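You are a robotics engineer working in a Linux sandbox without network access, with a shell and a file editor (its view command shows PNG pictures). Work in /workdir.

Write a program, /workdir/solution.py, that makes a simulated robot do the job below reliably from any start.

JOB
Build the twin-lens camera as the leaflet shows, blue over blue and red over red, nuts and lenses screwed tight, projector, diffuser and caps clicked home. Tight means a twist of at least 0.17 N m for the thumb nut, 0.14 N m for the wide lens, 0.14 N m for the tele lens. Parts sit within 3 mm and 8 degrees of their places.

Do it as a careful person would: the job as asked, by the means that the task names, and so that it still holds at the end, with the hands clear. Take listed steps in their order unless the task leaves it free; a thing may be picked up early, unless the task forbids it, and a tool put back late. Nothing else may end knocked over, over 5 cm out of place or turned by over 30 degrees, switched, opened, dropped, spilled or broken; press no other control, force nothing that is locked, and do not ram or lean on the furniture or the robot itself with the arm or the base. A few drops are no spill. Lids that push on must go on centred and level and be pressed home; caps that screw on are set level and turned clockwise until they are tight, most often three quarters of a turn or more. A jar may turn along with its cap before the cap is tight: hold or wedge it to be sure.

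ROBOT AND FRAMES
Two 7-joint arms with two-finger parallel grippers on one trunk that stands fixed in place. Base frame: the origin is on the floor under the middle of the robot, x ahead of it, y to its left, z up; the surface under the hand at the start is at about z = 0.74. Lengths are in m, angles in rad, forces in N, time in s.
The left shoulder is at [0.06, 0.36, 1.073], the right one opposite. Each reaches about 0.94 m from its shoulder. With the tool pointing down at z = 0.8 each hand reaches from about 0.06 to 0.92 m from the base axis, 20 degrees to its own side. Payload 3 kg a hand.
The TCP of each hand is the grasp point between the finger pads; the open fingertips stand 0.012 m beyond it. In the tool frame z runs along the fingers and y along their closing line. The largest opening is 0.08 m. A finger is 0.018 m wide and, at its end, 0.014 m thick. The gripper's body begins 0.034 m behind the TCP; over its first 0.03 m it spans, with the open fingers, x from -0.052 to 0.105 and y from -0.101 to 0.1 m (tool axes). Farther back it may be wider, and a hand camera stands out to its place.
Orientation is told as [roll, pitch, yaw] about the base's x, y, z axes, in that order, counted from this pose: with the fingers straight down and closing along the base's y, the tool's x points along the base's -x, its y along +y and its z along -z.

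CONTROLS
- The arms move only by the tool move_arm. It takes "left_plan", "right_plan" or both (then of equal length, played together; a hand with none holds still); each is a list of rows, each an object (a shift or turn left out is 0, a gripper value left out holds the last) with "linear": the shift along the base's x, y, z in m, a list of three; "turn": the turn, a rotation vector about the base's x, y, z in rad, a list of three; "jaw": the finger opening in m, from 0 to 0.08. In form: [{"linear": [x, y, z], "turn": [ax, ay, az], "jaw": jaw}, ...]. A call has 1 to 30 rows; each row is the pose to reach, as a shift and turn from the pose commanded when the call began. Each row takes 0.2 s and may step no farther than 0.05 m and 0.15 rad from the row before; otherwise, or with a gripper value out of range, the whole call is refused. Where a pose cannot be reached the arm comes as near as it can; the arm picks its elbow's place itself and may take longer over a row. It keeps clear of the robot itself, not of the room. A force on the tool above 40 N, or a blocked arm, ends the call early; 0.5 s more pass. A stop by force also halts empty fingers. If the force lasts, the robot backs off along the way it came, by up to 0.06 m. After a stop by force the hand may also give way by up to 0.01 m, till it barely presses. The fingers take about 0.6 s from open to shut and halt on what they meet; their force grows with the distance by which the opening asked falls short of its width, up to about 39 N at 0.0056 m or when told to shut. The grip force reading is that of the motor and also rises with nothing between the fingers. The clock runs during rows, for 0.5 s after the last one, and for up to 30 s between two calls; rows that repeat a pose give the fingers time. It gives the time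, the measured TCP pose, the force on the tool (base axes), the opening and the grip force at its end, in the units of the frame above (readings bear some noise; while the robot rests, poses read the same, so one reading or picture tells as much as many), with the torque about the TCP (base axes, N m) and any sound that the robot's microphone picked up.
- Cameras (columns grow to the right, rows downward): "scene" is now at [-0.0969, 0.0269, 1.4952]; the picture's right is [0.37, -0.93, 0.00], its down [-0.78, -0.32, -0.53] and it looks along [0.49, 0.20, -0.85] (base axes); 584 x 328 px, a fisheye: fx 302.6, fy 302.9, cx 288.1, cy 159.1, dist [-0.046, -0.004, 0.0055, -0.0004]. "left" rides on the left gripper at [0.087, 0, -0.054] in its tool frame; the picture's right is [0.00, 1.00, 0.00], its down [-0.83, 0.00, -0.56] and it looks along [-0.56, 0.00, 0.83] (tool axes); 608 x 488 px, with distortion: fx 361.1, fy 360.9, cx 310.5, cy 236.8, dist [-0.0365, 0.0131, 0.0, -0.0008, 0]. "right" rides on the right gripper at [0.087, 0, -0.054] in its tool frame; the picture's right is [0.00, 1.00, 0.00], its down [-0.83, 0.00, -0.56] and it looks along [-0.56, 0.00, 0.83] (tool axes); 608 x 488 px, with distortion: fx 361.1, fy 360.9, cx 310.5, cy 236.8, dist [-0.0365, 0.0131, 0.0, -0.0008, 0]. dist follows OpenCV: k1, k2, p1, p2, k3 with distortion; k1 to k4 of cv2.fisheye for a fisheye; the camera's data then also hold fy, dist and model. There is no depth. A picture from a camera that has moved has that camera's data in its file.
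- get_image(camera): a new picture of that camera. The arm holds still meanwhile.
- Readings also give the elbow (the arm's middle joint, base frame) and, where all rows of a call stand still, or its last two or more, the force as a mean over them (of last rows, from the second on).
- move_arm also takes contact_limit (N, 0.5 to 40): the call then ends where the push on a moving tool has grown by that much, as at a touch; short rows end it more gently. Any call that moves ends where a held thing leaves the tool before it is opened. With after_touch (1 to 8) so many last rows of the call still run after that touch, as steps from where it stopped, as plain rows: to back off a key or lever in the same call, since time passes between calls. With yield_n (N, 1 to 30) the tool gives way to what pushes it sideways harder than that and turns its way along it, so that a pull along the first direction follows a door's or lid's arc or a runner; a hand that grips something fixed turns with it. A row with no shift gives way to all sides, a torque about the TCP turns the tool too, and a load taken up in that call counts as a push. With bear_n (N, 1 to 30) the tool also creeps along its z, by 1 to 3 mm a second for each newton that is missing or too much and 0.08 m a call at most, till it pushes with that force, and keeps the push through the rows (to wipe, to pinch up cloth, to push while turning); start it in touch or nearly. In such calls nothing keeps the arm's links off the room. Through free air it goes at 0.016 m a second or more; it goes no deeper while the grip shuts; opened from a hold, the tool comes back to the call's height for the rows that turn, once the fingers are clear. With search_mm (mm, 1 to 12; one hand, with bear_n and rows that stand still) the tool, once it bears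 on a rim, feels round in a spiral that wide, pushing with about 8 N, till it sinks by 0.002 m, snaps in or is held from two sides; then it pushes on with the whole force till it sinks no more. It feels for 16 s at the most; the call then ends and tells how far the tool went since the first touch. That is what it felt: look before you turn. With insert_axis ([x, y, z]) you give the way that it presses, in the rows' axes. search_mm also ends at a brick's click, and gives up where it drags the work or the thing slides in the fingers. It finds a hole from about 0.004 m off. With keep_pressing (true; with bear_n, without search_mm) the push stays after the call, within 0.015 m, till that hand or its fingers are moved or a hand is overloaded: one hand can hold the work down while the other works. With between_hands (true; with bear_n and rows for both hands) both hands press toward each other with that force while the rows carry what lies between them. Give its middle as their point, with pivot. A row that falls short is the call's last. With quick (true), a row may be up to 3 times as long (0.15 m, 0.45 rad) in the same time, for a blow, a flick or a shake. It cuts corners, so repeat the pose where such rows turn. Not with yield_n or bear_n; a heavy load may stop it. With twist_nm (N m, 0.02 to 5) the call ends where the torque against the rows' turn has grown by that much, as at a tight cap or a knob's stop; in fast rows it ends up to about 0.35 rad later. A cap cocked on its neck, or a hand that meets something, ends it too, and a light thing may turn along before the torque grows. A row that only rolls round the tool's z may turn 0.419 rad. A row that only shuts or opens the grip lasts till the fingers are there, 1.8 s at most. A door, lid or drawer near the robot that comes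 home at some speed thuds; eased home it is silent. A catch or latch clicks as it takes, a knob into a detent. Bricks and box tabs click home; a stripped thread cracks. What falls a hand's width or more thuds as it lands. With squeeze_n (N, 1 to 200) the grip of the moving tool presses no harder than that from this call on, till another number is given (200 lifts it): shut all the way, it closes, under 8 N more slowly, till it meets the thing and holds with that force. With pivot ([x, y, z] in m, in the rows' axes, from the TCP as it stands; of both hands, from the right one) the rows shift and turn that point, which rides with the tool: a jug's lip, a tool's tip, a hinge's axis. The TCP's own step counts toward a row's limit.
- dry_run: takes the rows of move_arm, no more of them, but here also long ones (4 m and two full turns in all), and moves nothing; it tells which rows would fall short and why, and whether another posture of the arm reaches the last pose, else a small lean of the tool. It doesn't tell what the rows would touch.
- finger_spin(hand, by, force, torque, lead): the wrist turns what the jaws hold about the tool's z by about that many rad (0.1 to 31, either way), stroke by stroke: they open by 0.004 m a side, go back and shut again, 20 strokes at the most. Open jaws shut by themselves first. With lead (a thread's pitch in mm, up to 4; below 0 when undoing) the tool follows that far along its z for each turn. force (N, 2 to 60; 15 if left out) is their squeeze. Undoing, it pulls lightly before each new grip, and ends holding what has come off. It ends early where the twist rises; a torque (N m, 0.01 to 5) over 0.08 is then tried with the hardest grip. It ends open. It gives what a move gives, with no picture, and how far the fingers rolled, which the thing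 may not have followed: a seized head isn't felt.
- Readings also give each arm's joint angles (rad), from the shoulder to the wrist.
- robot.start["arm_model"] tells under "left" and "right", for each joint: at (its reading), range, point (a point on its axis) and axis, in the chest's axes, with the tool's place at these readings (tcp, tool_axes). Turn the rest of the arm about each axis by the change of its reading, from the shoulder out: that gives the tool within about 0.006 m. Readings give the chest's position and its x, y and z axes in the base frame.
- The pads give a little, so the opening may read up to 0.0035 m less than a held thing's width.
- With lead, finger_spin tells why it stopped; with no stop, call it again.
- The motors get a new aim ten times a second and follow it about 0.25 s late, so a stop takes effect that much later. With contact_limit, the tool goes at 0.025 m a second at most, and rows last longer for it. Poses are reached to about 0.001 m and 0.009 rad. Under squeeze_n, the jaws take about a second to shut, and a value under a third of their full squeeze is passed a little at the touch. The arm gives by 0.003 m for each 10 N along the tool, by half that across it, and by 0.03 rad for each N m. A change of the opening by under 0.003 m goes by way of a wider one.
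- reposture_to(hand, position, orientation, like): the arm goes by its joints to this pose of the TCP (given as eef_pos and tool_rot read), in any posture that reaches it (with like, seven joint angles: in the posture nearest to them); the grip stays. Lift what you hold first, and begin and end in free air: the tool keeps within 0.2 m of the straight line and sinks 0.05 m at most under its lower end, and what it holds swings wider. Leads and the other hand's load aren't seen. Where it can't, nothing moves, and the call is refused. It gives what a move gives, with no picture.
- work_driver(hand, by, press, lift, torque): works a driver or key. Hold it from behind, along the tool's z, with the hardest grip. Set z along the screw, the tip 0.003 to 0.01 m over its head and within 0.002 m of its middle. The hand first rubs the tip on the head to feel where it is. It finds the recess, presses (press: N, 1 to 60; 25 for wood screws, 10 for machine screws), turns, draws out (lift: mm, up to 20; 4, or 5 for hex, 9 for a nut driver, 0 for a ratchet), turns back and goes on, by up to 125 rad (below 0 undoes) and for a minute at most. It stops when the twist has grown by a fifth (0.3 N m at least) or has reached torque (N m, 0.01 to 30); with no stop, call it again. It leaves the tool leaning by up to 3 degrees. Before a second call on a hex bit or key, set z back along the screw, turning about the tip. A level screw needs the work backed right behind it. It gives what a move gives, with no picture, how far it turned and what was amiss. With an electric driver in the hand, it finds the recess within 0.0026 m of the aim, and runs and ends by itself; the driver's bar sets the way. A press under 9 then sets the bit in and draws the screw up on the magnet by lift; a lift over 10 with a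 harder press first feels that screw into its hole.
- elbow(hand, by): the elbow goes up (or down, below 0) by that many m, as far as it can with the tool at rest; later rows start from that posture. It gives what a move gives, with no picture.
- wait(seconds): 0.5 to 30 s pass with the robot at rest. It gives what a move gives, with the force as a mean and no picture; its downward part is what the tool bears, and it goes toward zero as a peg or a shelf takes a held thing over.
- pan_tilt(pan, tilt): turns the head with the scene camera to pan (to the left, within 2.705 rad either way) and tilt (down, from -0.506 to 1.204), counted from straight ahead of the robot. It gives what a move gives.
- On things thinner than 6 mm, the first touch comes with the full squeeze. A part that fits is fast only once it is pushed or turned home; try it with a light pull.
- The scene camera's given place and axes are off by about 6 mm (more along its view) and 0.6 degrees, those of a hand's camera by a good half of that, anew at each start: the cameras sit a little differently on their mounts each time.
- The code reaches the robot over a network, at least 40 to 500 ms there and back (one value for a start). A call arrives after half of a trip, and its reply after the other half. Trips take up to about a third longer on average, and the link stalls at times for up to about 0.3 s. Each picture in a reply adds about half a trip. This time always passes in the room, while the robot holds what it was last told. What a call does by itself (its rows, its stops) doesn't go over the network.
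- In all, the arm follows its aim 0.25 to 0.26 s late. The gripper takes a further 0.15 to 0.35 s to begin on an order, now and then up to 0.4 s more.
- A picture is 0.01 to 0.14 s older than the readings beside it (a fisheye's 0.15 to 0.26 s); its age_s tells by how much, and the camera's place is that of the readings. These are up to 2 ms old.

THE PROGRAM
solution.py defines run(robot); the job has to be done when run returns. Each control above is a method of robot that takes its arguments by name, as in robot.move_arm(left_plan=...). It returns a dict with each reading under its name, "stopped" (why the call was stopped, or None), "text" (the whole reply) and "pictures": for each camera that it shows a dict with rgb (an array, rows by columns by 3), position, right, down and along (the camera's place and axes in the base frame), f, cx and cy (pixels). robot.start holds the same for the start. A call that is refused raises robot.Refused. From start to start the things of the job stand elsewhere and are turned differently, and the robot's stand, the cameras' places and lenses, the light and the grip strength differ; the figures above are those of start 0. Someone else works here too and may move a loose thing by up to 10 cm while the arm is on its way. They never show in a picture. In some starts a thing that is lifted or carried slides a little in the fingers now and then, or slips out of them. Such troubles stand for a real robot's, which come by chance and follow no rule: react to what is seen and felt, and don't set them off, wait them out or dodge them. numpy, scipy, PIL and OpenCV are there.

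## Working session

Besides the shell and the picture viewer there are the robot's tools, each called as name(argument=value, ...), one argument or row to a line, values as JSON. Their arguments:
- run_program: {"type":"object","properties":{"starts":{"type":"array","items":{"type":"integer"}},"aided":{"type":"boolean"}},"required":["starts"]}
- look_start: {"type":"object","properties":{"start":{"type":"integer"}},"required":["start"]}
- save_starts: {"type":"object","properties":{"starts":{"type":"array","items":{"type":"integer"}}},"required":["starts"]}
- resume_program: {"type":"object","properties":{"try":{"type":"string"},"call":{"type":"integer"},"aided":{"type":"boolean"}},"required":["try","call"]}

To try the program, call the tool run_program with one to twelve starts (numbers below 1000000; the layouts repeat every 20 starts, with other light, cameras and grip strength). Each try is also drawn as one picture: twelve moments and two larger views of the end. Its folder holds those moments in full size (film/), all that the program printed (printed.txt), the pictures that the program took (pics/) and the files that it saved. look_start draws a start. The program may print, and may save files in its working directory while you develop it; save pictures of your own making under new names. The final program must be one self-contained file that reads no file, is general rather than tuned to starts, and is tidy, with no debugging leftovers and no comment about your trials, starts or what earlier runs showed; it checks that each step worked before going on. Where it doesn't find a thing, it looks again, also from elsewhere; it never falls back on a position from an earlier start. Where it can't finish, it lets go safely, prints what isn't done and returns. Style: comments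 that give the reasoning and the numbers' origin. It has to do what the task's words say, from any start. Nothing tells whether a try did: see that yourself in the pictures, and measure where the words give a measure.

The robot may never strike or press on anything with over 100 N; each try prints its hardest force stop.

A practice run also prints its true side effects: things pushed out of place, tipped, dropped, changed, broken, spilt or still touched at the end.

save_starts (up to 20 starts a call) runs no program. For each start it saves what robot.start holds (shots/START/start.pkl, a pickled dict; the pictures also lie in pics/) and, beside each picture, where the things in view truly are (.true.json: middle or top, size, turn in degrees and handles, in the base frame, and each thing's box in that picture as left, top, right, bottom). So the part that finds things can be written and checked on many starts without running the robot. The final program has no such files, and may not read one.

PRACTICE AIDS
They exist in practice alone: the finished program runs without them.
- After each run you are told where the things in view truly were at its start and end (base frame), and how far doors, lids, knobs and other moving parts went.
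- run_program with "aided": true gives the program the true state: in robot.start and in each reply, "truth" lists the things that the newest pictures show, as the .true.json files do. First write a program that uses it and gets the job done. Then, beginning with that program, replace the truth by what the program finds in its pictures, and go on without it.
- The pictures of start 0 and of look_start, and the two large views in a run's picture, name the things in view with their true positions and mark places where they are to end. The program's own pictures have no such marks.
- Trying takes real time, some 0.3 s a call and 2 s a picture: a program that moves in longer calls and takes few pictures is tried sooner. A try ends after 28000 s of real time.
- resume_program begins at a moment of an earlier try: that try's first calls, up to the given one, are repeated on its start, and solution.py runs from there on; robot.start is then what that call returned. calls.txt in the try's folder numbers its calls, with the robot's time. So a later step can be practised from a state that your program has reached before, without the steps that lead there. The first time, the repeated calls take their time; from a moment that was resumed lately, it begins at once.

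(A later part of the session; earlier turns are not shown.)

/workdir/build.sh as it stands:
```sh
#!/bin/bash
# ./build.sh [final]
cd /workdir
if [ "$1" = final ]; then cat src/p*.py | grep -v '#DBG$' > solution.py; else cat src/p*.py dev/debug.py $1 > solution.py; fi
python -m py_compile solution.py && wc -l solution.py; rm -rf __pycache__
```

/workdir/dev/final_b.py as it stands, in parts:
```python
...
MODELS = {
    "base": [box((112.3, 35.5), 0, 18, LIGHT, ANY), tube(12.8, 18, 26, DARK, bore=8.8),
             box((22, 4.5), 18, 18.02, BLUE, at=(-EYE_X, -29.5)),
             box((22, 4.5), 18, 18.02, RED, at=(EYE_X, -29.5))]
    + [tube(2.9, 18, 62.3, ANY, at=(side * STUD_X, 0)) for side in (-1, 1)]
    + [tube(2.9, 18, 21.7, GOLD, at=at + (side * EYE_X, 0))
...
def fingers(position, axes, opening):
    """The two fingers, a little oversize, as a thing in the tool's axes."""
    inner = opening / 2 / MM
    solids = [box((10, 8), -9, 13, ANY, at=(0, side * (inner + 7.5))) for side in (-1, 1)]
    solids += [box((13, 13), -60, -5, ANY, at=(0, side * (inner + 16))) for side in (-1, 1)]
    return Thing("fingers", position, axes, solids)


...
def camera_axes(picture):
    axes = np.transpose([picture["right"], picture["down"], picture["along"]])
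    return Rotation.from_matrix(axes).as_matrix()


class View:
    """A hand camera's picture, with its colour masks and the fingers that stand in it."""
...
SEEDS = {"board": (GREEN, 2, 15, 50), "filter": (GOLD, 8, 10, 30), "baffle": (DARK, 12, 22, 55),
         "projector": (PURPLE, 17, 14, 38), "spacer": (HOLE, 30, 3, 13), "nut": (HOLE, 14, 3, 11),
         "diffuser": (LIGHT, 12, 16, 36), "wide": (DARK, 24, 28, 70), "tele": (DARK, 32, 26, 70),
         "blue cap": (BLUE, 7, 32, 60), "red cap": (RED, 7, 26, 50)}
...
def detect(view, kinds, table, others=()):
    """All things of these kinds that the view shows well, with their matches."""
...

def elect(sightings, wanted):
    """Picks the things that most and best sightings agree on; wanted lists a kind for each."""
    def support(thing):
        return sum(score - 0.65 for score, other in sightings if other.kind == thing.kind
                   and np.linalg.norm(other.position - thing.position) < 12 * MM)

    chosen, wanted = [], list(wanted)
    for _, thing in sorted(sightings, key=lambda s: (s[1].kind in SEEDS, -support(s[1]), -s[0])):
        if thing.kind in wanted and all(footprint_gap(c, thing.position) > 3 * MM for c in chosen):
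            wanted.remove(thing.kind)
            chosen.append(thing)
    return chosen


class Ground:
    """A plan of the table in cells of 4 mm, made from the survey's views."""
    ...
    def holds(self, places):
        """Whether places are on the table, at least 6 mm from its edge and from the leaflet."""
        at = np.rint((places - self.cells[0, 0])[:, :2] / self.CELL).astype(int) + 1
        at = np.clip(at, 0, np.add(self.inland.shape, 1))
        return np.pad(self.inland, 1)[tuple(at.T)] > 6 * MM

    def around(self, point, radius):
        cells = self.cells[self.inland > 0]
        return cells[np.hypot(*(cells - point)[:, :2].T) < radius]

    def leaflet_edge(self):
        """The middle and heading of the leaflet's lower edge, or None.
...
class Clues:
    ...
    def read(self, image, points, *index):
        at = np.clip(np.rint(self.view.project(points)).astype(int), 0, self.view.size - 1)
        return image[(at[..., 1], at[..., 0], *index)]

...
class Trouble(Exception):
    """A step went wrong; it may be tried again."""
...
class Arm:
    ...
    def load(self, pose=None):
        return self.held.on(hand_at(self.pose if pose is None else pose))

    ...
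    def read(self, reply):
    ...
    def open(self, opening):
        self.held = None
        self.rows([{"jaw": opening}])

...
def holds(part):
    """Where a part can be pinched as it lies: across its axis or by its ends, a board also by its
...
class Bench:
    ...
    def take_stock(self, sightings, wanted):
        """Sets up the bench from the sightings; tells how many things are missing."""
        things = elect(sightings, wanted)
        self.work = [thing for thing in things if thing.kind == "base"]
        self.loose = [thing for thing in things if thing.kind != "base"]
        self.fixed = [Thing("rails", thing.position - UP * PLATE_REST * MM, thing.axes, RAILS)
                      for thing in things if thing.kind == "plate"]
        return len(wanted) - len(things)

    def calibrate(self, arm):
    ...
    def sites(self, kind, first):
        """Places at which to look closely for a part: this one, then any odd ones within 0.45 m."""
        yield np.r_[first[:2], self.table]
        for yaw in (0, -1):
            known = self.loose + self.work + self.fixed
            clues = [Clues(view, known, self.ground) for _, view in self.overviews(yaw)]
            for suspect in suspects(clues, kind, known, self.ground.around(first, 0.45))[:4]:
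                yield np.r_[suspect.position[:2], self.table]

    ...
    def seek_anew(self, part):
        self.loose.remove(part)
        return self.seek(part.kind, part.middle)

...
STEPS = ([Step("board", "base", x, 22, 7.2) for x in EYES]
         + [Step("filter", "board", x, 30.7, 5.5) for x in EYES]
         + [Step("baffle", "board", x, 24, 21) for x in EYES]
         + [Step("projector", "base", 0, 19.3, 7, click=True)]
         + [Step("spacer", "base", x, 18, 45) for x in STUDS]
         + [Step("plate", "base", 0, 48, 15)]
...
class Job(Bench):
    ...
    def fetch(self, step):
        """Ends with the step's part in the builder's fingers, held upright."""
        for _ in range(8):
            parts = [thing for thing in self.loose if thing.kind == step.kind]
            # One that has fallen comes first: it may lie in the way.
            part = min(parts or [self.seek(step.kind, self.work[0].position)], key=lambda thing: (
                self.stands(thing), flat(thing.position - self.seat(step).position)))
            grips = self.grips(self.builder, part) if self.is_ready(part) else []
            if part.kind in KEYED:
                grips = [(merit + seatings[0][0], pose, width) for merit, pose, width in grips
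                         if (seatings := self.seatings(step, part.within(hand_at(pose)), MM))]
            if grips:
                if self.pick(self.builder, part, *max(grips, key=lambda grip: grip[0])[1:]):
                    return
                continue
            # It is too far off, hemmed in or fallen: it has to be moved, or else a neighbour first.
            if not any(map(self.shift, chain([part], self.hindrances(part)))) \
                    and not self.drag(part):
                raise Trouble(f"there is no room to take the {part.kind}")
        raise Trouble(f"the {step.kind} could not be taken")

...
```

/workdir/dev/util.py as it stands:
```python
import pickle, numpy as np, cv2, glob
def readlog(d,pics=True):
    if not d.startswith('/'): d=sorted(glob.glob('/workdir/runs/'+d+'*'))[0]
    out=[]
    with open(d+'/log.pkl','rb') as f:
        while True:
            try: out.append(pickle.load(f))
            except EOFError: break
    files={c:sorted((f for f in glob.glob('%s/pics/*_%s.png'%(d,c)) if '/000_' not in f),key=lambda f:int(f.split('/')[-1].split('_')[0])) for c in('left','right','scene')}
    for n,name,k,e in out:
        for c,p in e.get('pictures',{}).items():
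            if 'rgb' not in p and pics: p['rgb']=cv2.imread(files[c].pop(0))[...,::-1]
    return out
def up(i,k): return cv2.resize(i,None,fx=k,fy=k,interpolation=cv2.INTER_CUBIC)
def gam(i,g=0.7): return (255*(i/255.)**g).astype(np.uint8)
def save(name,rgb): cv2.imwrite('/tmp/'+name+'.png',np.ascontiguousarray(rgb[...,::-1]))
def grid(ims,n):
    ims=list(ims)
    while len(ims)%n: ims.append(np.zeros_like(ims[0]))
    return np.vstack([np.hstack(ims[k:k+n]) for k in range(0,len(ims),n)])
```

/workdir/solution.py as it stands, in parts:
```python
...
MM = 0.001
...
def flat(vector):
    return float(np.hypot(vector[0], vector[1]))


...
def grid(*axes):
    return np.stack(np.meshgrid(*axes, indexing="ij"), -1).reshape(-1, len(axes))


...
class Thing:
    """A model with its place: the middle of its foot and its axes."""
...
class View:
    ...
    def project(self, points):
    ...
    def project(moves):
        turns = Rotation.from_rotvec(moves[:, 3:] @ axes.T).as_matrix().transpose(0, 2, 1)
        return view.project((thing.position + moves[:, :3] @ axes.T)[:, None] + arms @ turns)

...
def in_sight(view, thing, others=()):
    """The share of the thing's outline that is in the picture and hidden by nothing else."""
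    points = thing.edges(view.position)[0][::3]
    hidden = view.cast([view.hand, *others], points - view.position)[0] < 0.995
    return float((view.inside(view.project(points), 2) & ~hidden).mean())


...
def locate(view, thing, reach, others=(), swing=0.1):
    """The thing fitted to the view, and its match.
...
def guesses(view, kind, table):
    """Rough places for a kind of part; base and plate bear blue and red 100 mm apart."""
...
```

```bash
cd /workdir/dev; cat vis.py | head -40; sed -n 262,318p ../solution.py; sed -n 1000,1062p ../solution.py; sed -n 1128,1136p ../solution.py; sed -n 1415,1495p ../solution.py; sed -n 703,780p ../solution.py; cat ../runs/055_start233/pics/005_right.json
```

```text
import sys; sys.path.insert(0,'/workdir/dev')
from util import *
import json
__name__='vis'
exec(compile(''.join(open(f).read() for f in sorted(glob.glob('/workdir/src/p*.py'))+['/workdir/dev/debug.py']),'/workdir/solution.py','exec'))
np.set_printoptions(precision=2,suppress=True,linewidth=200)
TOOL0=np.diag([-1.,1,-1])
import util
def hand_of(e,h):
    return fingers(np.array(e[h+'_eef_pos']),Rotation.from_euler('xyz',e[h+'_tool_rot']).as_matrix()@TOOL0,e[h+'_opening'])
def logviews(run,mount=None,lo=0,hi=10**9):
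    """views of a log: (n, side, view, truth)"""
    out=[]; last=None; tint={}; m0={}
    for n,name,k,e in readlog(run):
        if name=='get_image':
            h=k['camera']
            if h=='scene': continue
            p=e['pictures'][h]; hand=hand_of(last,h)
            if h not in m0: m0[h]=np.r_[(np.array(p['position'])-hand.position)@camera_axes(p),0,0,0]
            if not lo<=n<=hi and h in tint: continue
            v=View(p,hand,(mount or {}).get(h,m0[h]),tint.get(h)); tint[h]=v.tint; v.m0=m0[h]; v.n=n; v.side=h; v.truth=e.get('truth')
            if lo<=n<=hi: out.append(v)
        elif 'left_eef_pos' in e: last=e
    return out
def draw(v,things,others=[],k=3,crop=True,pad=25,width=2,size=None):
    im=gam(up(v.rgb.astype(np.uint8),k),0.65).copy()
    for t in things:
        P,T=t.edges(v.position); vis=v.cast([v.hand]+things+others,P-v.position)[0]>0.995
        for u in v.project(P[vis]): cv2.circle(im,tuple(np.rint((u+.5)*k-.5).astype(int).tolist()),1+(k>3),(255,255,0),-1)
    if crop:
        u=np.vstack([v.project(t.corners()) for t in things]); c=(u.min(0)+u.max(0))/2*k
        s=size or int((u.max(0)-u.min(0)).max()*k+pad)
        im=cv2.getRectSubPix(im,(s,s),tuple(c))
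    return np.ascontiguousarray(im[::-1,::-1])
def camera_axes(picture):
    axes = np.transpose([picture["right"], picture["down"], picture["along"]])
    return Rotation.from_matrix(axes).as_matrix()


class View:
    """A hand camera's picture, with its colour masks and the fingers that stand in it."""

    def __init__(self, picture, hand, mount, table_tint=None):
        self.hand, self.told_axes = hand, camera_axes(picture)
        self.focal = np.array([picture["f"], picture["fy"]])
        self.centre = np.array([picture["cx"], picture["cy"]])
        self.dist = np.array(picture["dist"], float)
        self.rgb = picture["rgb"].astype(np.float32)
        self.size = np.array(self.rgb.shape[1::-1])
        self.tint, self.masks = colour_masks(self.rgb, table_tint)
        self.remount(mount)

    def remount(self, mount):
        """Places the camera by its offset from the TCP and a small turn, in its own axes."""
        self.position = self.hand.position + self.told_axes @ mount[:3]
        self.axes = self.told_axes @ spin(mount[3:])

    def project(self, points):
        seen = (points - self.position) @ self.axes
        # Clipped well outside the picture, where the lens formula would fold back.
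        xy = np.clip(seen[..., :2] / np.maximum(seen[..., 2:], MM), -1.5, 1.5)
        x, y, r2 = xy[..., 0], xy[..., 1], (xy ** 2).sum(-1)
        k1, k2, p1, p2, k3 = self.dist
        gain = 1 + r2 * (k1 + r2 * (k2 + r2 * k3))
        bent = np.stack([x * gain + 2 * p1 * x * y + p2 * (r2 + 2 * x * x),
                         y * gain + 2 * p2 * x * y + p1 * (r2 + 2 * y * y)], -1)
        return bent * self.focal + self.centre

    def rays(self, pixels):
        bent = (np.reshape(pixels, (-1, 1, 2)) - self.centre) / self.focal
        xy = cv2.undistortPoints(bent, np.eye(3), self.dist).reshape(-1, 2)
        return np.c_[xy, np.ones(len(xy))] @ self.axes.T

    def on_level(self, pixels, level):
        rays = self.rays(pixels)
        return self.position + rays * (level - self.position[2]) / np.minimum(rays[:, 2:], -1e-3)

    def inside(self, pixels, margin=1):
        return ((pixels >= margin) & (pixels <= self.size - 1 - margin)).all(-1)

    def cast(self, things, rays):
        """Depth, colour and index of the first thing on each ray; -1 where there is none."""
        depth, colour = np.full(len(rays), np.inf), np.full(len(rays), TABLE)
        index = np.full(len(rays), -1)
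        for k, thing in enumerate(things):
            hit, shade = thing.cast(self.position, rays)
            first = hit < depth
            depth[first], colour[first], index[first] = hit[first], shade[first], k
        return depth, colour, index


class Arm:
    """One arm. A pose is x, y, z, roll, pitch and yaw; the yaw counts on past half a turn."""

    def __init__(self, robot, side):
        self.robot, self.side, self.sign = robot, side, 1 if side == "left" else -1
        self.shoulder = np.array([0.06, 0.36 * self.sign, 1.073])
        self.held, self.width = None, 0  # The held part in the tool's axes, and its width there.
        self.taken_at, self.tint, self.heard = None, None, ""
        self.read(robot.start)
        picture = robot.start["pictures"][side]
        self.mount = np.r_[(picture["position"] - self.pose[:3]) @ camera_axes(picture), 0, 0, 0]

    def easy_yaw(self, point):
        """The yaw at the middle of the wrist's range, with the tool at this point."""
        return np.arctan2(*(point[:2] - self.shoulder[:2])[::-1]) - self.sign * np.pi / 4

    def wound(self, yaw, point):
        return self.easy_yaw(point) + wrap(yaw - self.easy_yaw(point))

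    def strain(self, pose):
        """How awkward the pose is with the elbow up, as so many m of room; infinite if too much.

        By the arm's model, upper arm and forearm are 0.327 and 0.393 m long, and the forearm's
        axis points 0.21 rad under its line. The wrist is 0.207 m behind the TCP and 0.088 m aside.
        """
        ahead, _, back = rotation(pose).T
        forearm = span = pose[:3] + 0.207 * back - self.shoulder
        for _ in range(3):
            aside = unit(forearm - (forearm @ back) * back)
            wrist = span - 0.088 * aside
            far, hinge = np.linalg.norm(wrist), unit(np.cross(UP, wrist))
            dip = 0.21 + np.arccos(min(1, (0.393 ** 2 + far ** 2 - 0.327 ** 2) / (0.786 * far)))
            forearm = spin(hinge * dip) @ wrist / far
            # A leaning tool that comes near the forearm's line may flip the wrist over.
            in_line = np.cross(forearm, hinge) @ back + 0.7 * abs(hinge @ back) < 0.3
            if in_line:
                break
        roll = np.arctan2(np.cross(aside, ahead) @ back, aside @ ahead) + self.sign * np.pi / 4
        roll = max(abs(wrap(roll)), abs(pose[5] - self.easy_yaw(pose)))
        # The elbow folds to 0.22 m and stretches to 0.71 m. More than 0.2 m past the robot's
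        # middle the hand would meet the other, parked one.
        if not 0.235 < far < 0.695 or roll > WRIST or pose[1] * self.sign < -0.2:
            return np.inf
        return roll ** 2 * MM + 0.2 * max(0, 0.35 - far) + 0.2 * (in_line and abs(pose[4]) > 0.2)

    def load(self, pose=None):
        return self.held.on(hand_at(self.pose if pose is None else pose))

    def holds_ring(self):
        """Whether it holds the plate by one of its rings, which are narrower than 40 mm."""
        return self.held.kind == "plate" and self.width < 40 * MM

    def has_lost_part(self):
        return self.held and self.opening < self.width - 5 * MM

    def read(self, reply):
        position, (roll, pitch, yaw) = (np.array(reply[f"{self.side}_{name}"])
                                        for name in ("eef_pos", "tool_rot"))
        self.pose = np.r_[position, roll, pitch, self.wound(yaw, position)]
        self.opening = reply[f"{self.side}_opening"]
        self.joints = np.array(reply[f"{self.side}_joint angles"])
        self.twist = reply[f"{self.side}_moment"][2]
        self.heard += "".join(line for line in reply["text"].splitlines() if "heard" in line)
    def look(self):
        # The hand creeps for a moment after a move, and a picture comes without readings.
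        self.read(self.robot.wait(seconds=0.5))
        picture = self.robot.get_image(camera=self.side)["pictures"][self.side]
        view = View(picture, hand_at(self.pose, self.opening), self.mount, self.tint)
        self.tint = view.tint
        return view


                for other in gone:
                    # What stood where the plate now lies may still be under it.
                    if kind == "plate" and footprint_gap(part, other.middle) < 0:
                        self.loose.append(other)
                    else:
                        self.seek(other.kind, other.middle)
                return part
        raise Missing(f"no {kind} was found")

    def seek_anew(self, part):
        self.loose.remove(part)
        return self.seek(part.kind, part.middle)

    def stands(self, part):
        """Whether the part is upright on the table; the plate may also be on its rails."""
        return part.tilt < 0.01 and part.position[2] < self.table + (PLATE_REST + 2) * MM

    def is_ready(self, part):
        """Whether the part's usual grip suits it; the plate need only be about level."""
        return self.stands(part) or part.kind == "plate" and part.tilt < 0.1

    def follow_work(self, view, others, reach=8 * MM, swing=0.06):
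        """Updates the work's place, since it slides at a light push; False if it is not seen."""
        whole = merged(self.work)
        others = others + [t for t in self.things(whole.position) if t not in self.work]
        starts = [whole, locate(view, whole, reach, others, swing)[0]]
        found, share = pin_down(view, starts, (5 * MM, 5 * MM, 0, 0, 0, 0.04), others)
        # Slivers of the parts inside may be too thin to show their colour.
        score = match(view, found, others, halo=True, floor=0.3)
        if share < 0.4 or score < 0.6:
            return False
        self.work = [thing.within(whole).on(found) for thing in self.work]
        return True

    def find_work(self):
        overviews = (view for yaw in (0, -1) for _, view in self.overviews(yaw))
        for view in chain(self.views_round(self.work[0].position), overviews):
            if self.follow_work(view, []) or self.follow_work(view, [], 0.12, 0.5):
                return self.work
        raise Missing("the base was not found again")

    # ------------------------------------------------------------ choosing grips

    def grips(self, arm, part, leans=(0,)):
        """The ways to take a part from above: merit, pose and width; the best come first."""
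        grip, points, found = GRIPS[part.kind], self.obstacles(part), []
        yaws, offsets = np.arange(0, 6.2, np.pi / 24), [0]
        if part.kind == "plate":
            # Only across its width, and anywhere between its rails.
            yaws, offsets = (0, np.pi), np.arange(-48, 49, 12) * MM
        elif part.kind == "board":
            # At these angles its barrel is narrowest; at others it turns between the pads.
            yaws = np.radians(np.arange(15, 360, 30))
        for yaw, lean, offset in grid(yaws, leans, offsets):
            # A leaning finger's corner, 9 mm off its middle, hangs lower than its tip would.
            position = part.point([offset, 0, grip.tip + TIP + 9 * MM * abs(lean)])
            turn = Rotation.from_matrix(part.axes) * Rotation.from_euler("yz", (lean, yaw))
            roll, pitch, yaw = turn.as_euler("xyz")
            pose = np.r_[position, roll, pitch, arm.wound(yaw, position)]
            pose = raised(pose, max(0, self.table + MM - hand_at(pose, grip.width + WIDE).bottom))
            merit = self.merit(arm, pose, grip.width + WIDE, points)
            if merit is not None:
                found.append((merit - 0.03 * abs(lean) - 0.5 * abs(offset), pose, grip.width))
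        return sorted(found, key=lambda option: -option[0])

    def rescues(self, arm, part):
        """The ways to take a small part however it lies and however it is hemmed in. Those come
        first that hold it well, and after which it can be set down most nearly upright."""
        tops = part.middle + grid(*[np.arange(-60, 61, 5) * MM] * 2, [0])
        tops[:, 2] = surface(self.things(part.middle, part), tops)
        points = np.vstack([self.obstacles(part), tops[np.isfinite(tops[:, 2])]])
        own, found = part.edges(part.middle + UP)[0], []
        # The fingertips go 3 or 7 mm past the point that is held. If nothing else fits, that
        # point may be 6 mm off their middle, which still leaves 3 mm of pad.
        for asides in ((0,), (-6 * MM, 6 * MM)):
            for yaw, point, width, flaw in holds(part):
                for pitch, depth, aside in grid(np.arange(-6, 7) / 10, (3 * MM, 7 * MM), asides):
                    pose = np.r_[point, 0, pitch, arm.wound(yaw, point)]
                    pose[:3] += rotation(pose) @ (aside, 0, TIP - depth)
                    merit = self.merit(arm, pose, width + AJAR, points)
                    if (merit is not None and self.gaps(pose, width, points).min() > 0.5 * MM
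class Ground:
    """A plan of the table in cells of 4 mm, made from the survey's views."""

    CELL = 4 * MM

    def __init__(self, level, views):
        xs, ys = np.arange(0.1, 1.05, self.CELL), np.arange(-0.75, 0.95, self.CELL)
        self.cells = grid(xs, ys, [level]).reshape(len(xs), -1, 3)
        self.bare, self.seen = np.zeros((2, len(xs), len(ys)), bool)
        for view in views:
            pixels = np.rint(view.project(self.cells)).astype(int)
            inside = view.inside(pixels) & ((self.cells - view.position) @ view.axes[:, 2] > 0)
            bare = cv2.medianBlur(view.masks[TABLE].astype(np.uint8), 3) > 0
            self.seen |= inside
            self.bare[inside] |= bare[pixels[inside][:, 1], pixels[inside][:, 0]]
        self.chart()

    def chart(self):
        """Works out where the leaflet stands, and how far each cell is from it or the edge."""
        # Specks of teal are not the table; gaps in it of up to 100 mm are where things stand.
        table = cv2.morphologyEx(self.bare.astype(np.uint8), cv2.MORPH_OPEN, np.ones((7, 7)))
        table = cv2.morphologyEx(table, cv2.MORPH_CLOSE, np.ones((25, 25)))
        # The leaflet as points to keep away from, and as a screen that hides things.
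        self.leaflet, self.screens, edge = np.zeros((0, 3)), [], self.leaflet_edge()
        if edge:
            (middle, heading), (width, height, lean) = edge, LEAFLET
            side, up = grid(np.linspace(-width / 2, width / 2, 43), np.linspace(0, height, 40)).T
            face = np.c_[up * np.tan(lean), side, up]
            # No hand can come down into the space under it, so its sides are walled up.
            walls = [face[abs(side) == width / 2] * (1, 1, k / 10) for k in range(10)]
            self.leaflet = middle + np.vstack([face, *walls]) @ rz(heading).T
            sheet = box((5, width / 2 / MM + 5), 0, height / np.cos(lean) / MM + 5, ANY)
            self.screens = [Thing("leaflet", middle, rz(heading) @ spin((0, lean, 0)), [sheet])]
            depth, side, _ = np.moveaxis((self.cells - middle) @ rz(heading), 2, 0)
            table[(depth > 0) & (abs(side) < width / 2 + self.CELL)] = 0
        self.inland = cv2.distanceTransform(table, cv2.DIST_L2, 5) * self.CELL

    def holds(self, places):
        """Whether places are on the table, at least 6 mm from its edge and from the leaflet."""
        at = np.rint((places - self.cells[0, 0])[:, :2] / self.CELL).astype(int) + 1
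        at = np.clip(at, 0, np.add(self.inland.shape, 1))
        return np.pad(self.inland, 1)[tuple(at.T)] > 6 * MM

    def around(self, point, radius):
        cells = self.cells[self.inland > 0]
        return cells[np.hypot(*(cells - point)[:, :2].T) < radius]

    def leaflet_edge(self):
        """The middle and heading of the leaflet's lower edge, or None.

        That edge is 420 mm long, with bare table before it and beside it but none behind.
        """
        sign = np.where(self.bare, 1.0, -1.0) * self.seen
        steps = np.arange(-66, 67) * self.CELL
        offsets, best = grid(steps, steps, [0]), (0.7, None)
        for heading in np.radians(np.arange(-46, 47, 2)):
            depth, side, _ = abs(offsets @ rz(heading)).T
            behind = (offsets @ rz(heading))[:, 0] > 0
            zones = ((1, ~behind & (depth < 0.012) & (side < 0.21)),
                     (-1, behind & (depth < 0.012) & (side < 0.21)),
                     (-1, behind & (depth < 0.06) & (side < 0.21)),
                     (1, (depth < 0.016) & (side > 0.21) & (side < 0.24)))
            kernel = sum(want * zone / zone.sum() for want, zone in zones) / len(zones)
            score = cv2.filter2D(sign, -1, kernel.reshape(len(steps), -1),
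                                 borderType=cv2.BORDER_CONSTANT)
            if score.max() > best[0]:
                best = score.max(), (self.cells.reshape(-1, 3)[score.argmax()], heading)
        return best[1]


# ---------------------------------------------------------------- finding what has fallen

# Parts that are the same either way up.
TWO_WAY = ("filter", "baffle", "spacer")
# In a hunt, parts score 0.6 to 1 in their true poses, and other things under 0.55.
LIKELY, SURE = 0.56, 0.68


{"position": [0.3466, -0.3, 1.1055], "right": [-0.0006, 1.0, -0.0014], "down": [0.9222, 0.0012, 0.3868], "along": [0.3868, -0.0011, -0.9222], "f": 361.1, "cx": 310.5, "cy": 236.8, "fy": 360.9, "dist": [-0.0365, 0.0131, 0.0, -0.0008, 0], "model": "radial", "age_s": 0.049}
```

View /workdir/runs/055_start233/film.png

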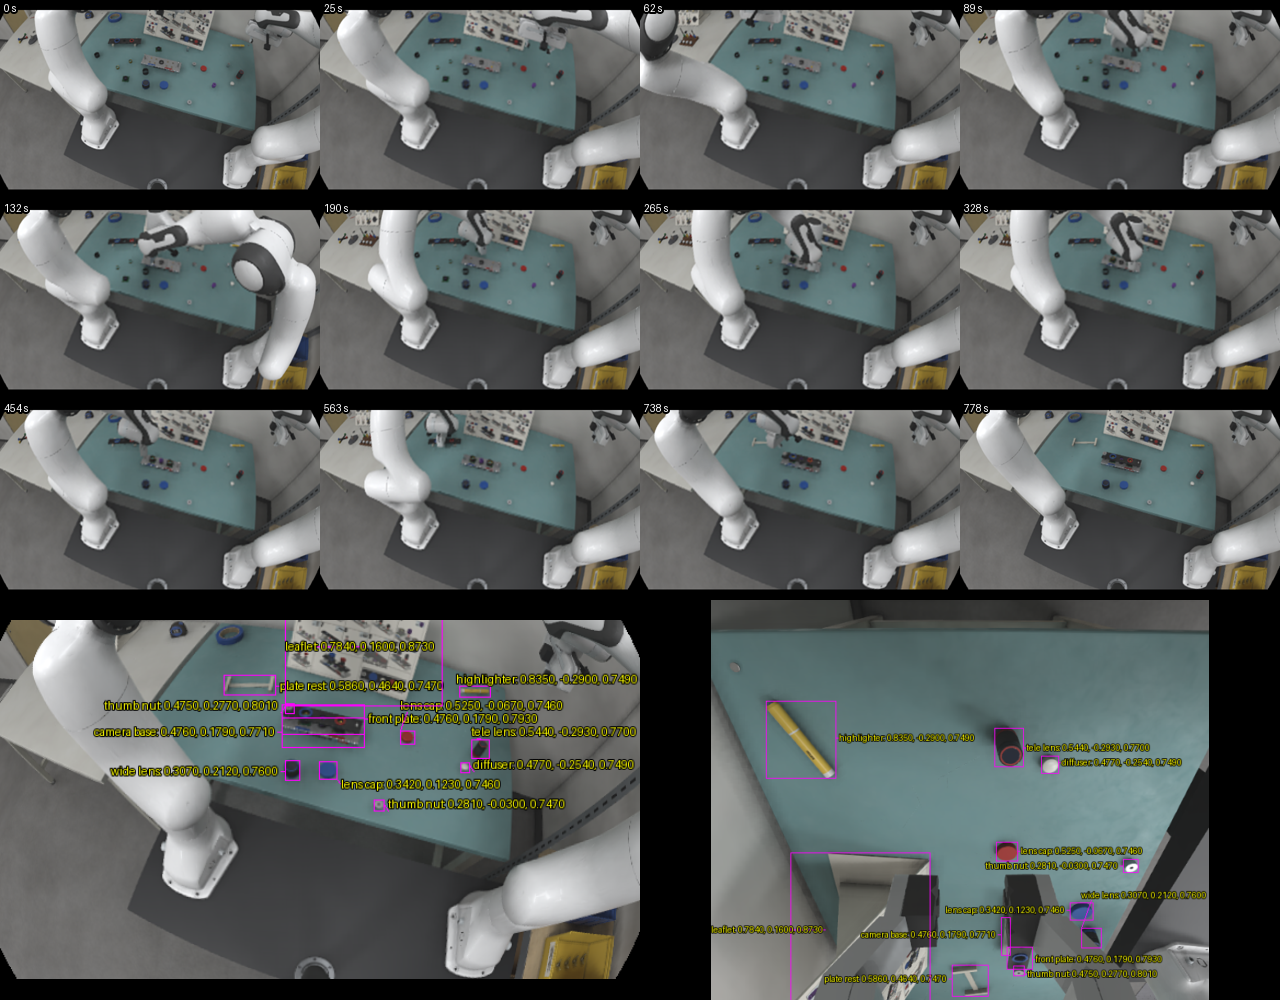

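```bash
cd /workdir/dev; cat > d233.py <<'EOF'
from vis import *
d='/workdir/runs/'+sys.argv[1]
P=[]
for f in sorted(glob.glob(d+'/pics/*.json'),key=lambda f:int(f.split('/')[-1].split('_')[0])):
    if 'scene' in f or 'true' in f or '/000_' in f: continue
    p=json.load(open(f)); p['file']=f[:-5]+'.png'; p['tcp']=np.array(p['position'])-camera_axes(p)@(-.001,-.042,-.095); p['side']='left' if 'left' in f else 'right'; P.append(p)
tint={}
def view(p):
    p['rgb']=cv2.imread(p['file'])[...,::-1]
    A=camera_axes(p)@np.array([[0,1,0],[-.829,0,-.559],[-.559,0,.829]])
    v=View(p,fingers(p['tcp'],A,.08),np.array([-.001,-.042,-.095,0,0,0]),tint.get(p['side'])); tint[p['side']]=v.tint; return v
V=[view(p) for p in P[:15]]
S=[]
for k,v in enumerate(V):
    s=detect(v,MODELS,.74); S+=s
    for sc,t in s:
        if t.kind=='nut': print(k,P[k]['file'][-14:],round(sc,3),t.position*1000)
T=elect(S,['base']+[s.kind for s in STEPS])
for t in T: print(t.kind,t.position*1000)
g=Ground(.74,V); print(g.leaflet_edge())
for t in T: print(t.kind,g.holds(t.position[None]),end=' ')
im=np.dstack([g.bare*200,g.seen*100,(g.inland>0)*150]).astype(np.uint8)
save('a',up(im[::-1,::-1],2))
EOF
time ./py d233.py 055_start233
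```

```text
0 /005_right.png 0.925 [528.23  -9.15 740.  ]
0 /005_right.png 0.742 [ 904.87 -143.26  740.  ]
2 /012_right.png 0.797 [ 600.72 -213.5   740.  ]
3 /015_right.png 0.785 [ 601.61 -220.66  740.  ]
4 /019_right.png 0.962 [531.15  -5.44 740.  ]
5 /023_right.png 0.912 [529.13  -5.67 740.  ]
6 s/030_left.png 0.988 [529.01  -4.6  740.  ]
7 s/034_left.png 0.954 [531.21  -5.1  740.  ]
7 s/034_left.png 0.954 [531.23  -5.1  740.  ]
plate [578.05 463.   754.  ]
base [471.07 179.9  740.  ]
spacer [632.96  54.83 740.  ]
nut [529.01  -4.6  740.  ]
red cap [521.76 -65.44 740.  ]
filter [436.68 357.29 740.  ]
spacer [ 601.12 -216.69  740.  ]
diffuser [ 472.14 -249.92  740.  ]
projector [ 417.39 -139.28  740.  ]
blue cap [338.09 122.05 740.  ]
baffle [423.96 588.76 740.  ]
filter [372.94 415.07 740.  ]
board [583.34 227.62 740.  ]
board [314.6  333.24 740.  ]
tele [ 541.25 -290.43  740.  ]
baffle [387.17 242.87 740.  ]
wide [302.95 209.77 740.  ]
nut [ 904.87 -143.26  740.  ]
(array([0.68, 0.17, 0.74]), np.float64(-0.06981317007977318))
plate [ True] base [ True] spacer [ True] nut [ True] red cap [ True] filter [ True] spacer [ True] diffuser [ True] projector [ True] blue cap [ True] baffle [ True] filter [ True] board [ True] board [ True] tele [ True] baffle [ True] wide [ True] nut [ True] real	0m22.773s
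user	0m22.682s
sys	0m0.157s
```

```bash
cd /workdir/dev; cat >> d233.py <<'EOF'
ims=[]
for k,pos in ((0,(.905,-.143,.74)),(5,(.277,-.03,.74)),(6,(.277,-.03,.74)),(0,(.277,-.03,.74)),(4,(.277,-.03,.74))):
    t=Thing('nut',pos); v=V[k]
    f,sc=locate(v,t,7*MM)
    print(k,in_sight(v,t),sc,f.position,v.project(t.middle), [np.round(g.position,3) for g in guesses(v,'nut',.74) if flat(g.position-t.position)<.03])
    im=gam(v.rgb.astype(np.uint8),.7).copy(); u=v.project(t.middle); cv2.circle(im,tuple(int(a) for a in u),28,(255,255,0),1); ims.append(np.ascontiguousarray(im[::-1,::-1]))
save('b',util.grid(ims[:4],2))
EOF
./py d233.py 055_start233 | tail -5; grep -n "SEEDS = " -A8 ../solution.py
```

```text
plate [ True] base [ True] spacer [ True] nut [ True] red cap [ True] filter [ True] spacer [ True] diffuser [ True] projector [ True] blue cap [ True] baffle [ True] filter [ True] board [ True] board [ True] tele [ True] baffle [ True] wide [ True] nut [ True] 0 0.8260869565217391 0.6691069283998284 [ 0.91 -0.14  0.74] [412.46 481.29] [array([ 0.9 , -0.15,  0.74])]
5 0.5 1.0 [ 0.28 -0.03  0.74] [371.07   2.78] [array([ 0.28, -0.03,  0.74]), array([ 0.29, -0.04,  0.74])]
6 0.4782608695652174 1.0 [ 0.28 -0.03  0.74] [113.63   0.72] [array([ 0.28, -0.03,  0.74]), array([ 0.29, -0.02,  0.74])]
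0 0.0 0.0 [ 0.28 -0.03  0.74] [623.63   2.26] []
4 0.0 0.0 [ 0.28 -0.03  0.74] [ 380.53 -215.42] []
580:SEEDS = {"board": (GREEN, 2, 15, 50), "filter": (GOLD, 8, 10, 30), "baffle": (DARK, 12, 22, 55),
581-         "projector": (PURPLE, 17, 14, 38), "spacer": (HOLE, 30, 3, 13), "nut": (HOLE, 14, 3, 11),
582-         "diffuser": (LIGHT, 12, 16, 36), "wide": (DARK, 24, 28, 70), "tele": (DARK, 32, 26, 70),
583-         "blue cap": (BLUE, 7, 32, 60), "red cap": (RED, 7, 26, 50)}
584-# Whole parts in plain sight match at over 0.85; other things that are taken for them, under 0.7.
585-GOOD_MATCH = 0.72
586-# Parts that are not round, with the turn after which they look the same again.
587-KEYED = {"base": 2 * np.pi, "plate": 2 * np.pi, "board": np.pi}
588-# The leaflet's face as measured in pictures: width, height, and how far it leans back (rad).
```

View /tmp/b.png

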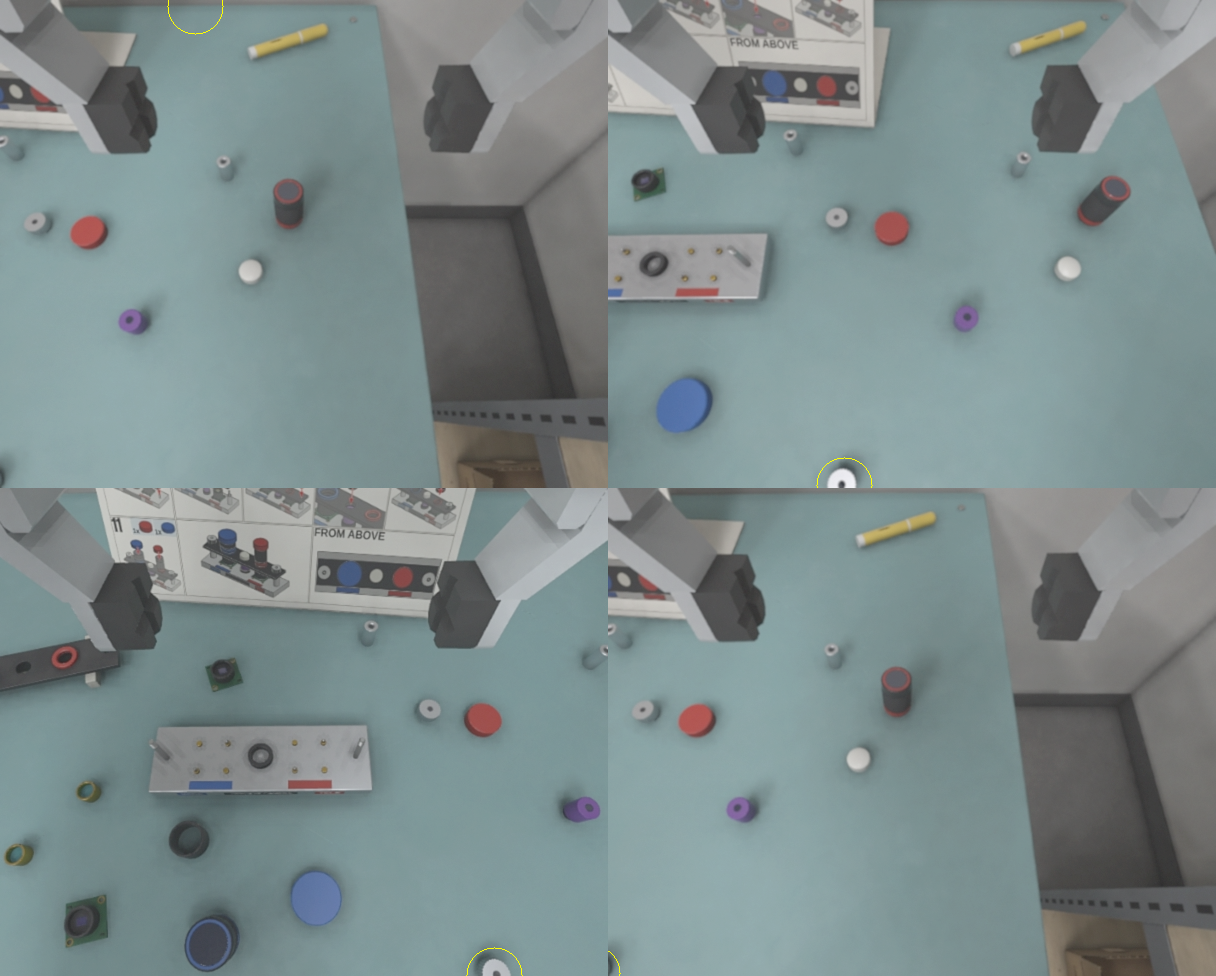

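```bash
cd /workdir/dev; cat ed.py; cat > fix233.py <<'EOF'
import glob
def sub(a,b):
    hits=[f for f in glob.glob('/workdir/src/p*.py') if a in open(f).read()]
    assert len(hits)==1,(a,hits)
    s=open(hits[0]).read(); assert s.count(a)==1
    open(hits[0],'w').write(s.replace(a,b))
sub('''def elect(sightings, wanted):
    """Picks the things that most and best sightings agree on; wanted lists a kind for each."""
    def support(thing):
        return sum(score - 0.65 for score, other in sightings if other.kind == thing.kind
                   and np.linalg.norm(other.position - thing.position) < 12 * MM)

    chosen, wanted = [], list(wanted)
    for _, thing in sorted(sightings, key=lambda s: (s[1].kind in SEEDS, -support(s[1]), -s[0])):
''','''def support(thing, sightings):
    """How far the sightings bear a thing out; one that matches at 0.85 counts 0.2."""
    return sum(score - 0.65 for score, other in sightings if other.kind == thing.kind
               and np.linalg.norm(other.position - thing.position) < 12 * MM)


def elect(sightings, wanted):
    """Picks the things that most and best sightings agree on; wanted lists a kind for each."""
    chosen, wanted = [], list(wanted)
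    for _, thing in sorted(sightings, key=lambda s: (
            s[1].kind in SEEDS, -support(s[1], sightings), -s[0])):
''')
sub('''tells how many things are missing."""''','''tells how many things are missing or in doubt."""''')
sub('''        return len(wanted) - len(things)
''','''        # A single poor sighting may be a chance pattern, with the real part just out of view.
        return len(wanted) - sum(support(thing, sightings) > 0.2 for thing in things)
''')
sub('''"""Places at which to look closely for a part: this one, then any odd ones within 0.45 m."""''',
    '''"""Places at which to look closely for a part: this one, then any odd ones within 0.45 m,
        and last those all over the table."""''')
sub('''        for yaw in (0, -1):
            known =''','''        for yaw, radius in ((0, 0.45), (-1, 0.45), (-1.2, 1.5)):
            known =''')
sub('''self.ground.around(first, 0.45))[:4]''','''self.ground.around(first, radius))[:4]''')
sub('''                raise Trouble(f"there is no room to take the {part.kind}")''',
'''                # A fresh look may measure it better, or show that it is somewhere else.
                self.seek_anew(part)
                raise Trouble(f"there is no room to take the {part.kind}")''')
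EOF
cp -r ../src /tmp/src_final_b; python3 fix233.py; cd ..; ./build.sh final; diff dev/final_b.py solution.py; awk 'length>100' solution.py; grep -n "support" solution.py; sed -n '/^def suspects/,/^def attitudes/p' solution.py
```

```text
def ed(path, *pairs):
    path='/workdir/src/'+path if not path.startswith('/') else path
    s=open(path).read()
    for a,b in zip(pairs[::2],pairs[1::2]):
        assert s.count(a)==1,(s.count(a),a)
        s=s.replace(a,b)
    open(path,'w').write(s)
def between(path,a,b,new):
    path='/workdir/src/'+path
    s=open(path).read(); assert s.count(a)==1,a
    i=s.index(a); j=s.index(b,i) if b else len(s)
    open(path,'w').write(s[:i]+new+s[j:])
2047 solution.py
688a689,694
> def support(thing, sightings):
>     """How far the sightings bear a thing out; one that matches at 0.85 counts 0.2."""
>     return sum(score - 0.65 for score, other in sightings if other.kind == thing.kind
>                and np.linalg.norm(other.position - thing.position) < 12 * MM)
> 
> 
691,694d696
<     def support(thing):
<         return sum(score - 0.65 for score, other in sightings if other.kind == thing.kind
<                    and np.linalg.norm(other.position - thing.position) < 12 * MM)
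< 
696c698,699
<     for _, thing in sorted(sightings, key=lambda s: (s[1].kind in SEEDS, -support(s[1]), -s[0])):
---
>     for _, thing in sorted(sightings, key=lambda s: (
>             s[1].kind in SEEDS, -support(s[1], sightings), -s[0])):
1339c1342
<         """Sets up the bench from the sightings; tells how many things are missing."""
---
>         """Sets up the bench from the sightings; tells how many things are missing or in doubt."""
1345c1348,1349
<         return len(wanted) - len(things)
---
>         # A single poor sighting may be a chance pattern, with the real part just out of view.
>         return len(wanted) - sum(support(thing, sightings) > 0.2 for thing in things)
1370c1374,1375
<         """Places at which to look closely for a part: this one, then any odd ones within 0.45 m."""
---
>         """Places at which to look closely for a part: this one, then any odd ones within 0.45 m,
>         and last those all over the table."""
1372c1377
<         for yaw in (0, -1):
---
>         for yaw, radius in ((0, 0.45), (-1, 0.45), (-1.2, 1.5)):
1375c1380
<             for suspect in suspects(clues, kind, known, self.ground.around(first, 0.45))[:4]:
---
>             for suspect in suspects(clues, kind, known, self.ground.around(first, radius))[:4]:
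1646a1652,1653
>                 # A fresh look may measure it better, or show that it is somewhere else.
>                 self.seek_anew(part)
689:def support(thing, sightings):
699:            s[1].kind in SEEDS, -support(s[1], sightings), -s[0])):
1349:        return len(wanted) - sum(support(thing, sightings) > 0.2 for thing in things)
def suspects(clues, kind, known, cells):
    """Where, among these cells of the table, the views show something like this part."""
    level = cells[0, 2]
    if kind == "plate":
        return [guess for lift in (0, 0.04) for clue in clues
                for guess in guesses(clue.view, kind, level + lift)
                if np.hypot(*(cells - guess.position)[:, :2].T).min() < Ground.CELL]
    part = Thing(kind, UP)
    heights = np.maximum(surface(known, cells), level) + min(part.radius, part.height / 2)
    shares = np.array([clue.oddness(kind, np.c_[cells[:, :2], heights]) for clue in clues])
    # Of places that are equally odd, those that more views show come first.
    shares, found = np.nansum(shares, 0) / (np.isfinite(shares).sum(0) + 0.5), []
    while shares.max() > 0.1 and len(found) < 8:
        found.append(Thing(kind, cells[shares.argmax()]))
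        shares[np.hypot(*(cells - found[-1].position)[:, :2].T) < max(0.022, part.radius * 1.5)] = 0
    return found


def attitudes(thing):
```

```bash
cd /workdir; cp solution.py dev/final_c.py; python3 -c "import ast;ast.parse(open('solution.py').read())" && echo ok
```

```text
ok
```

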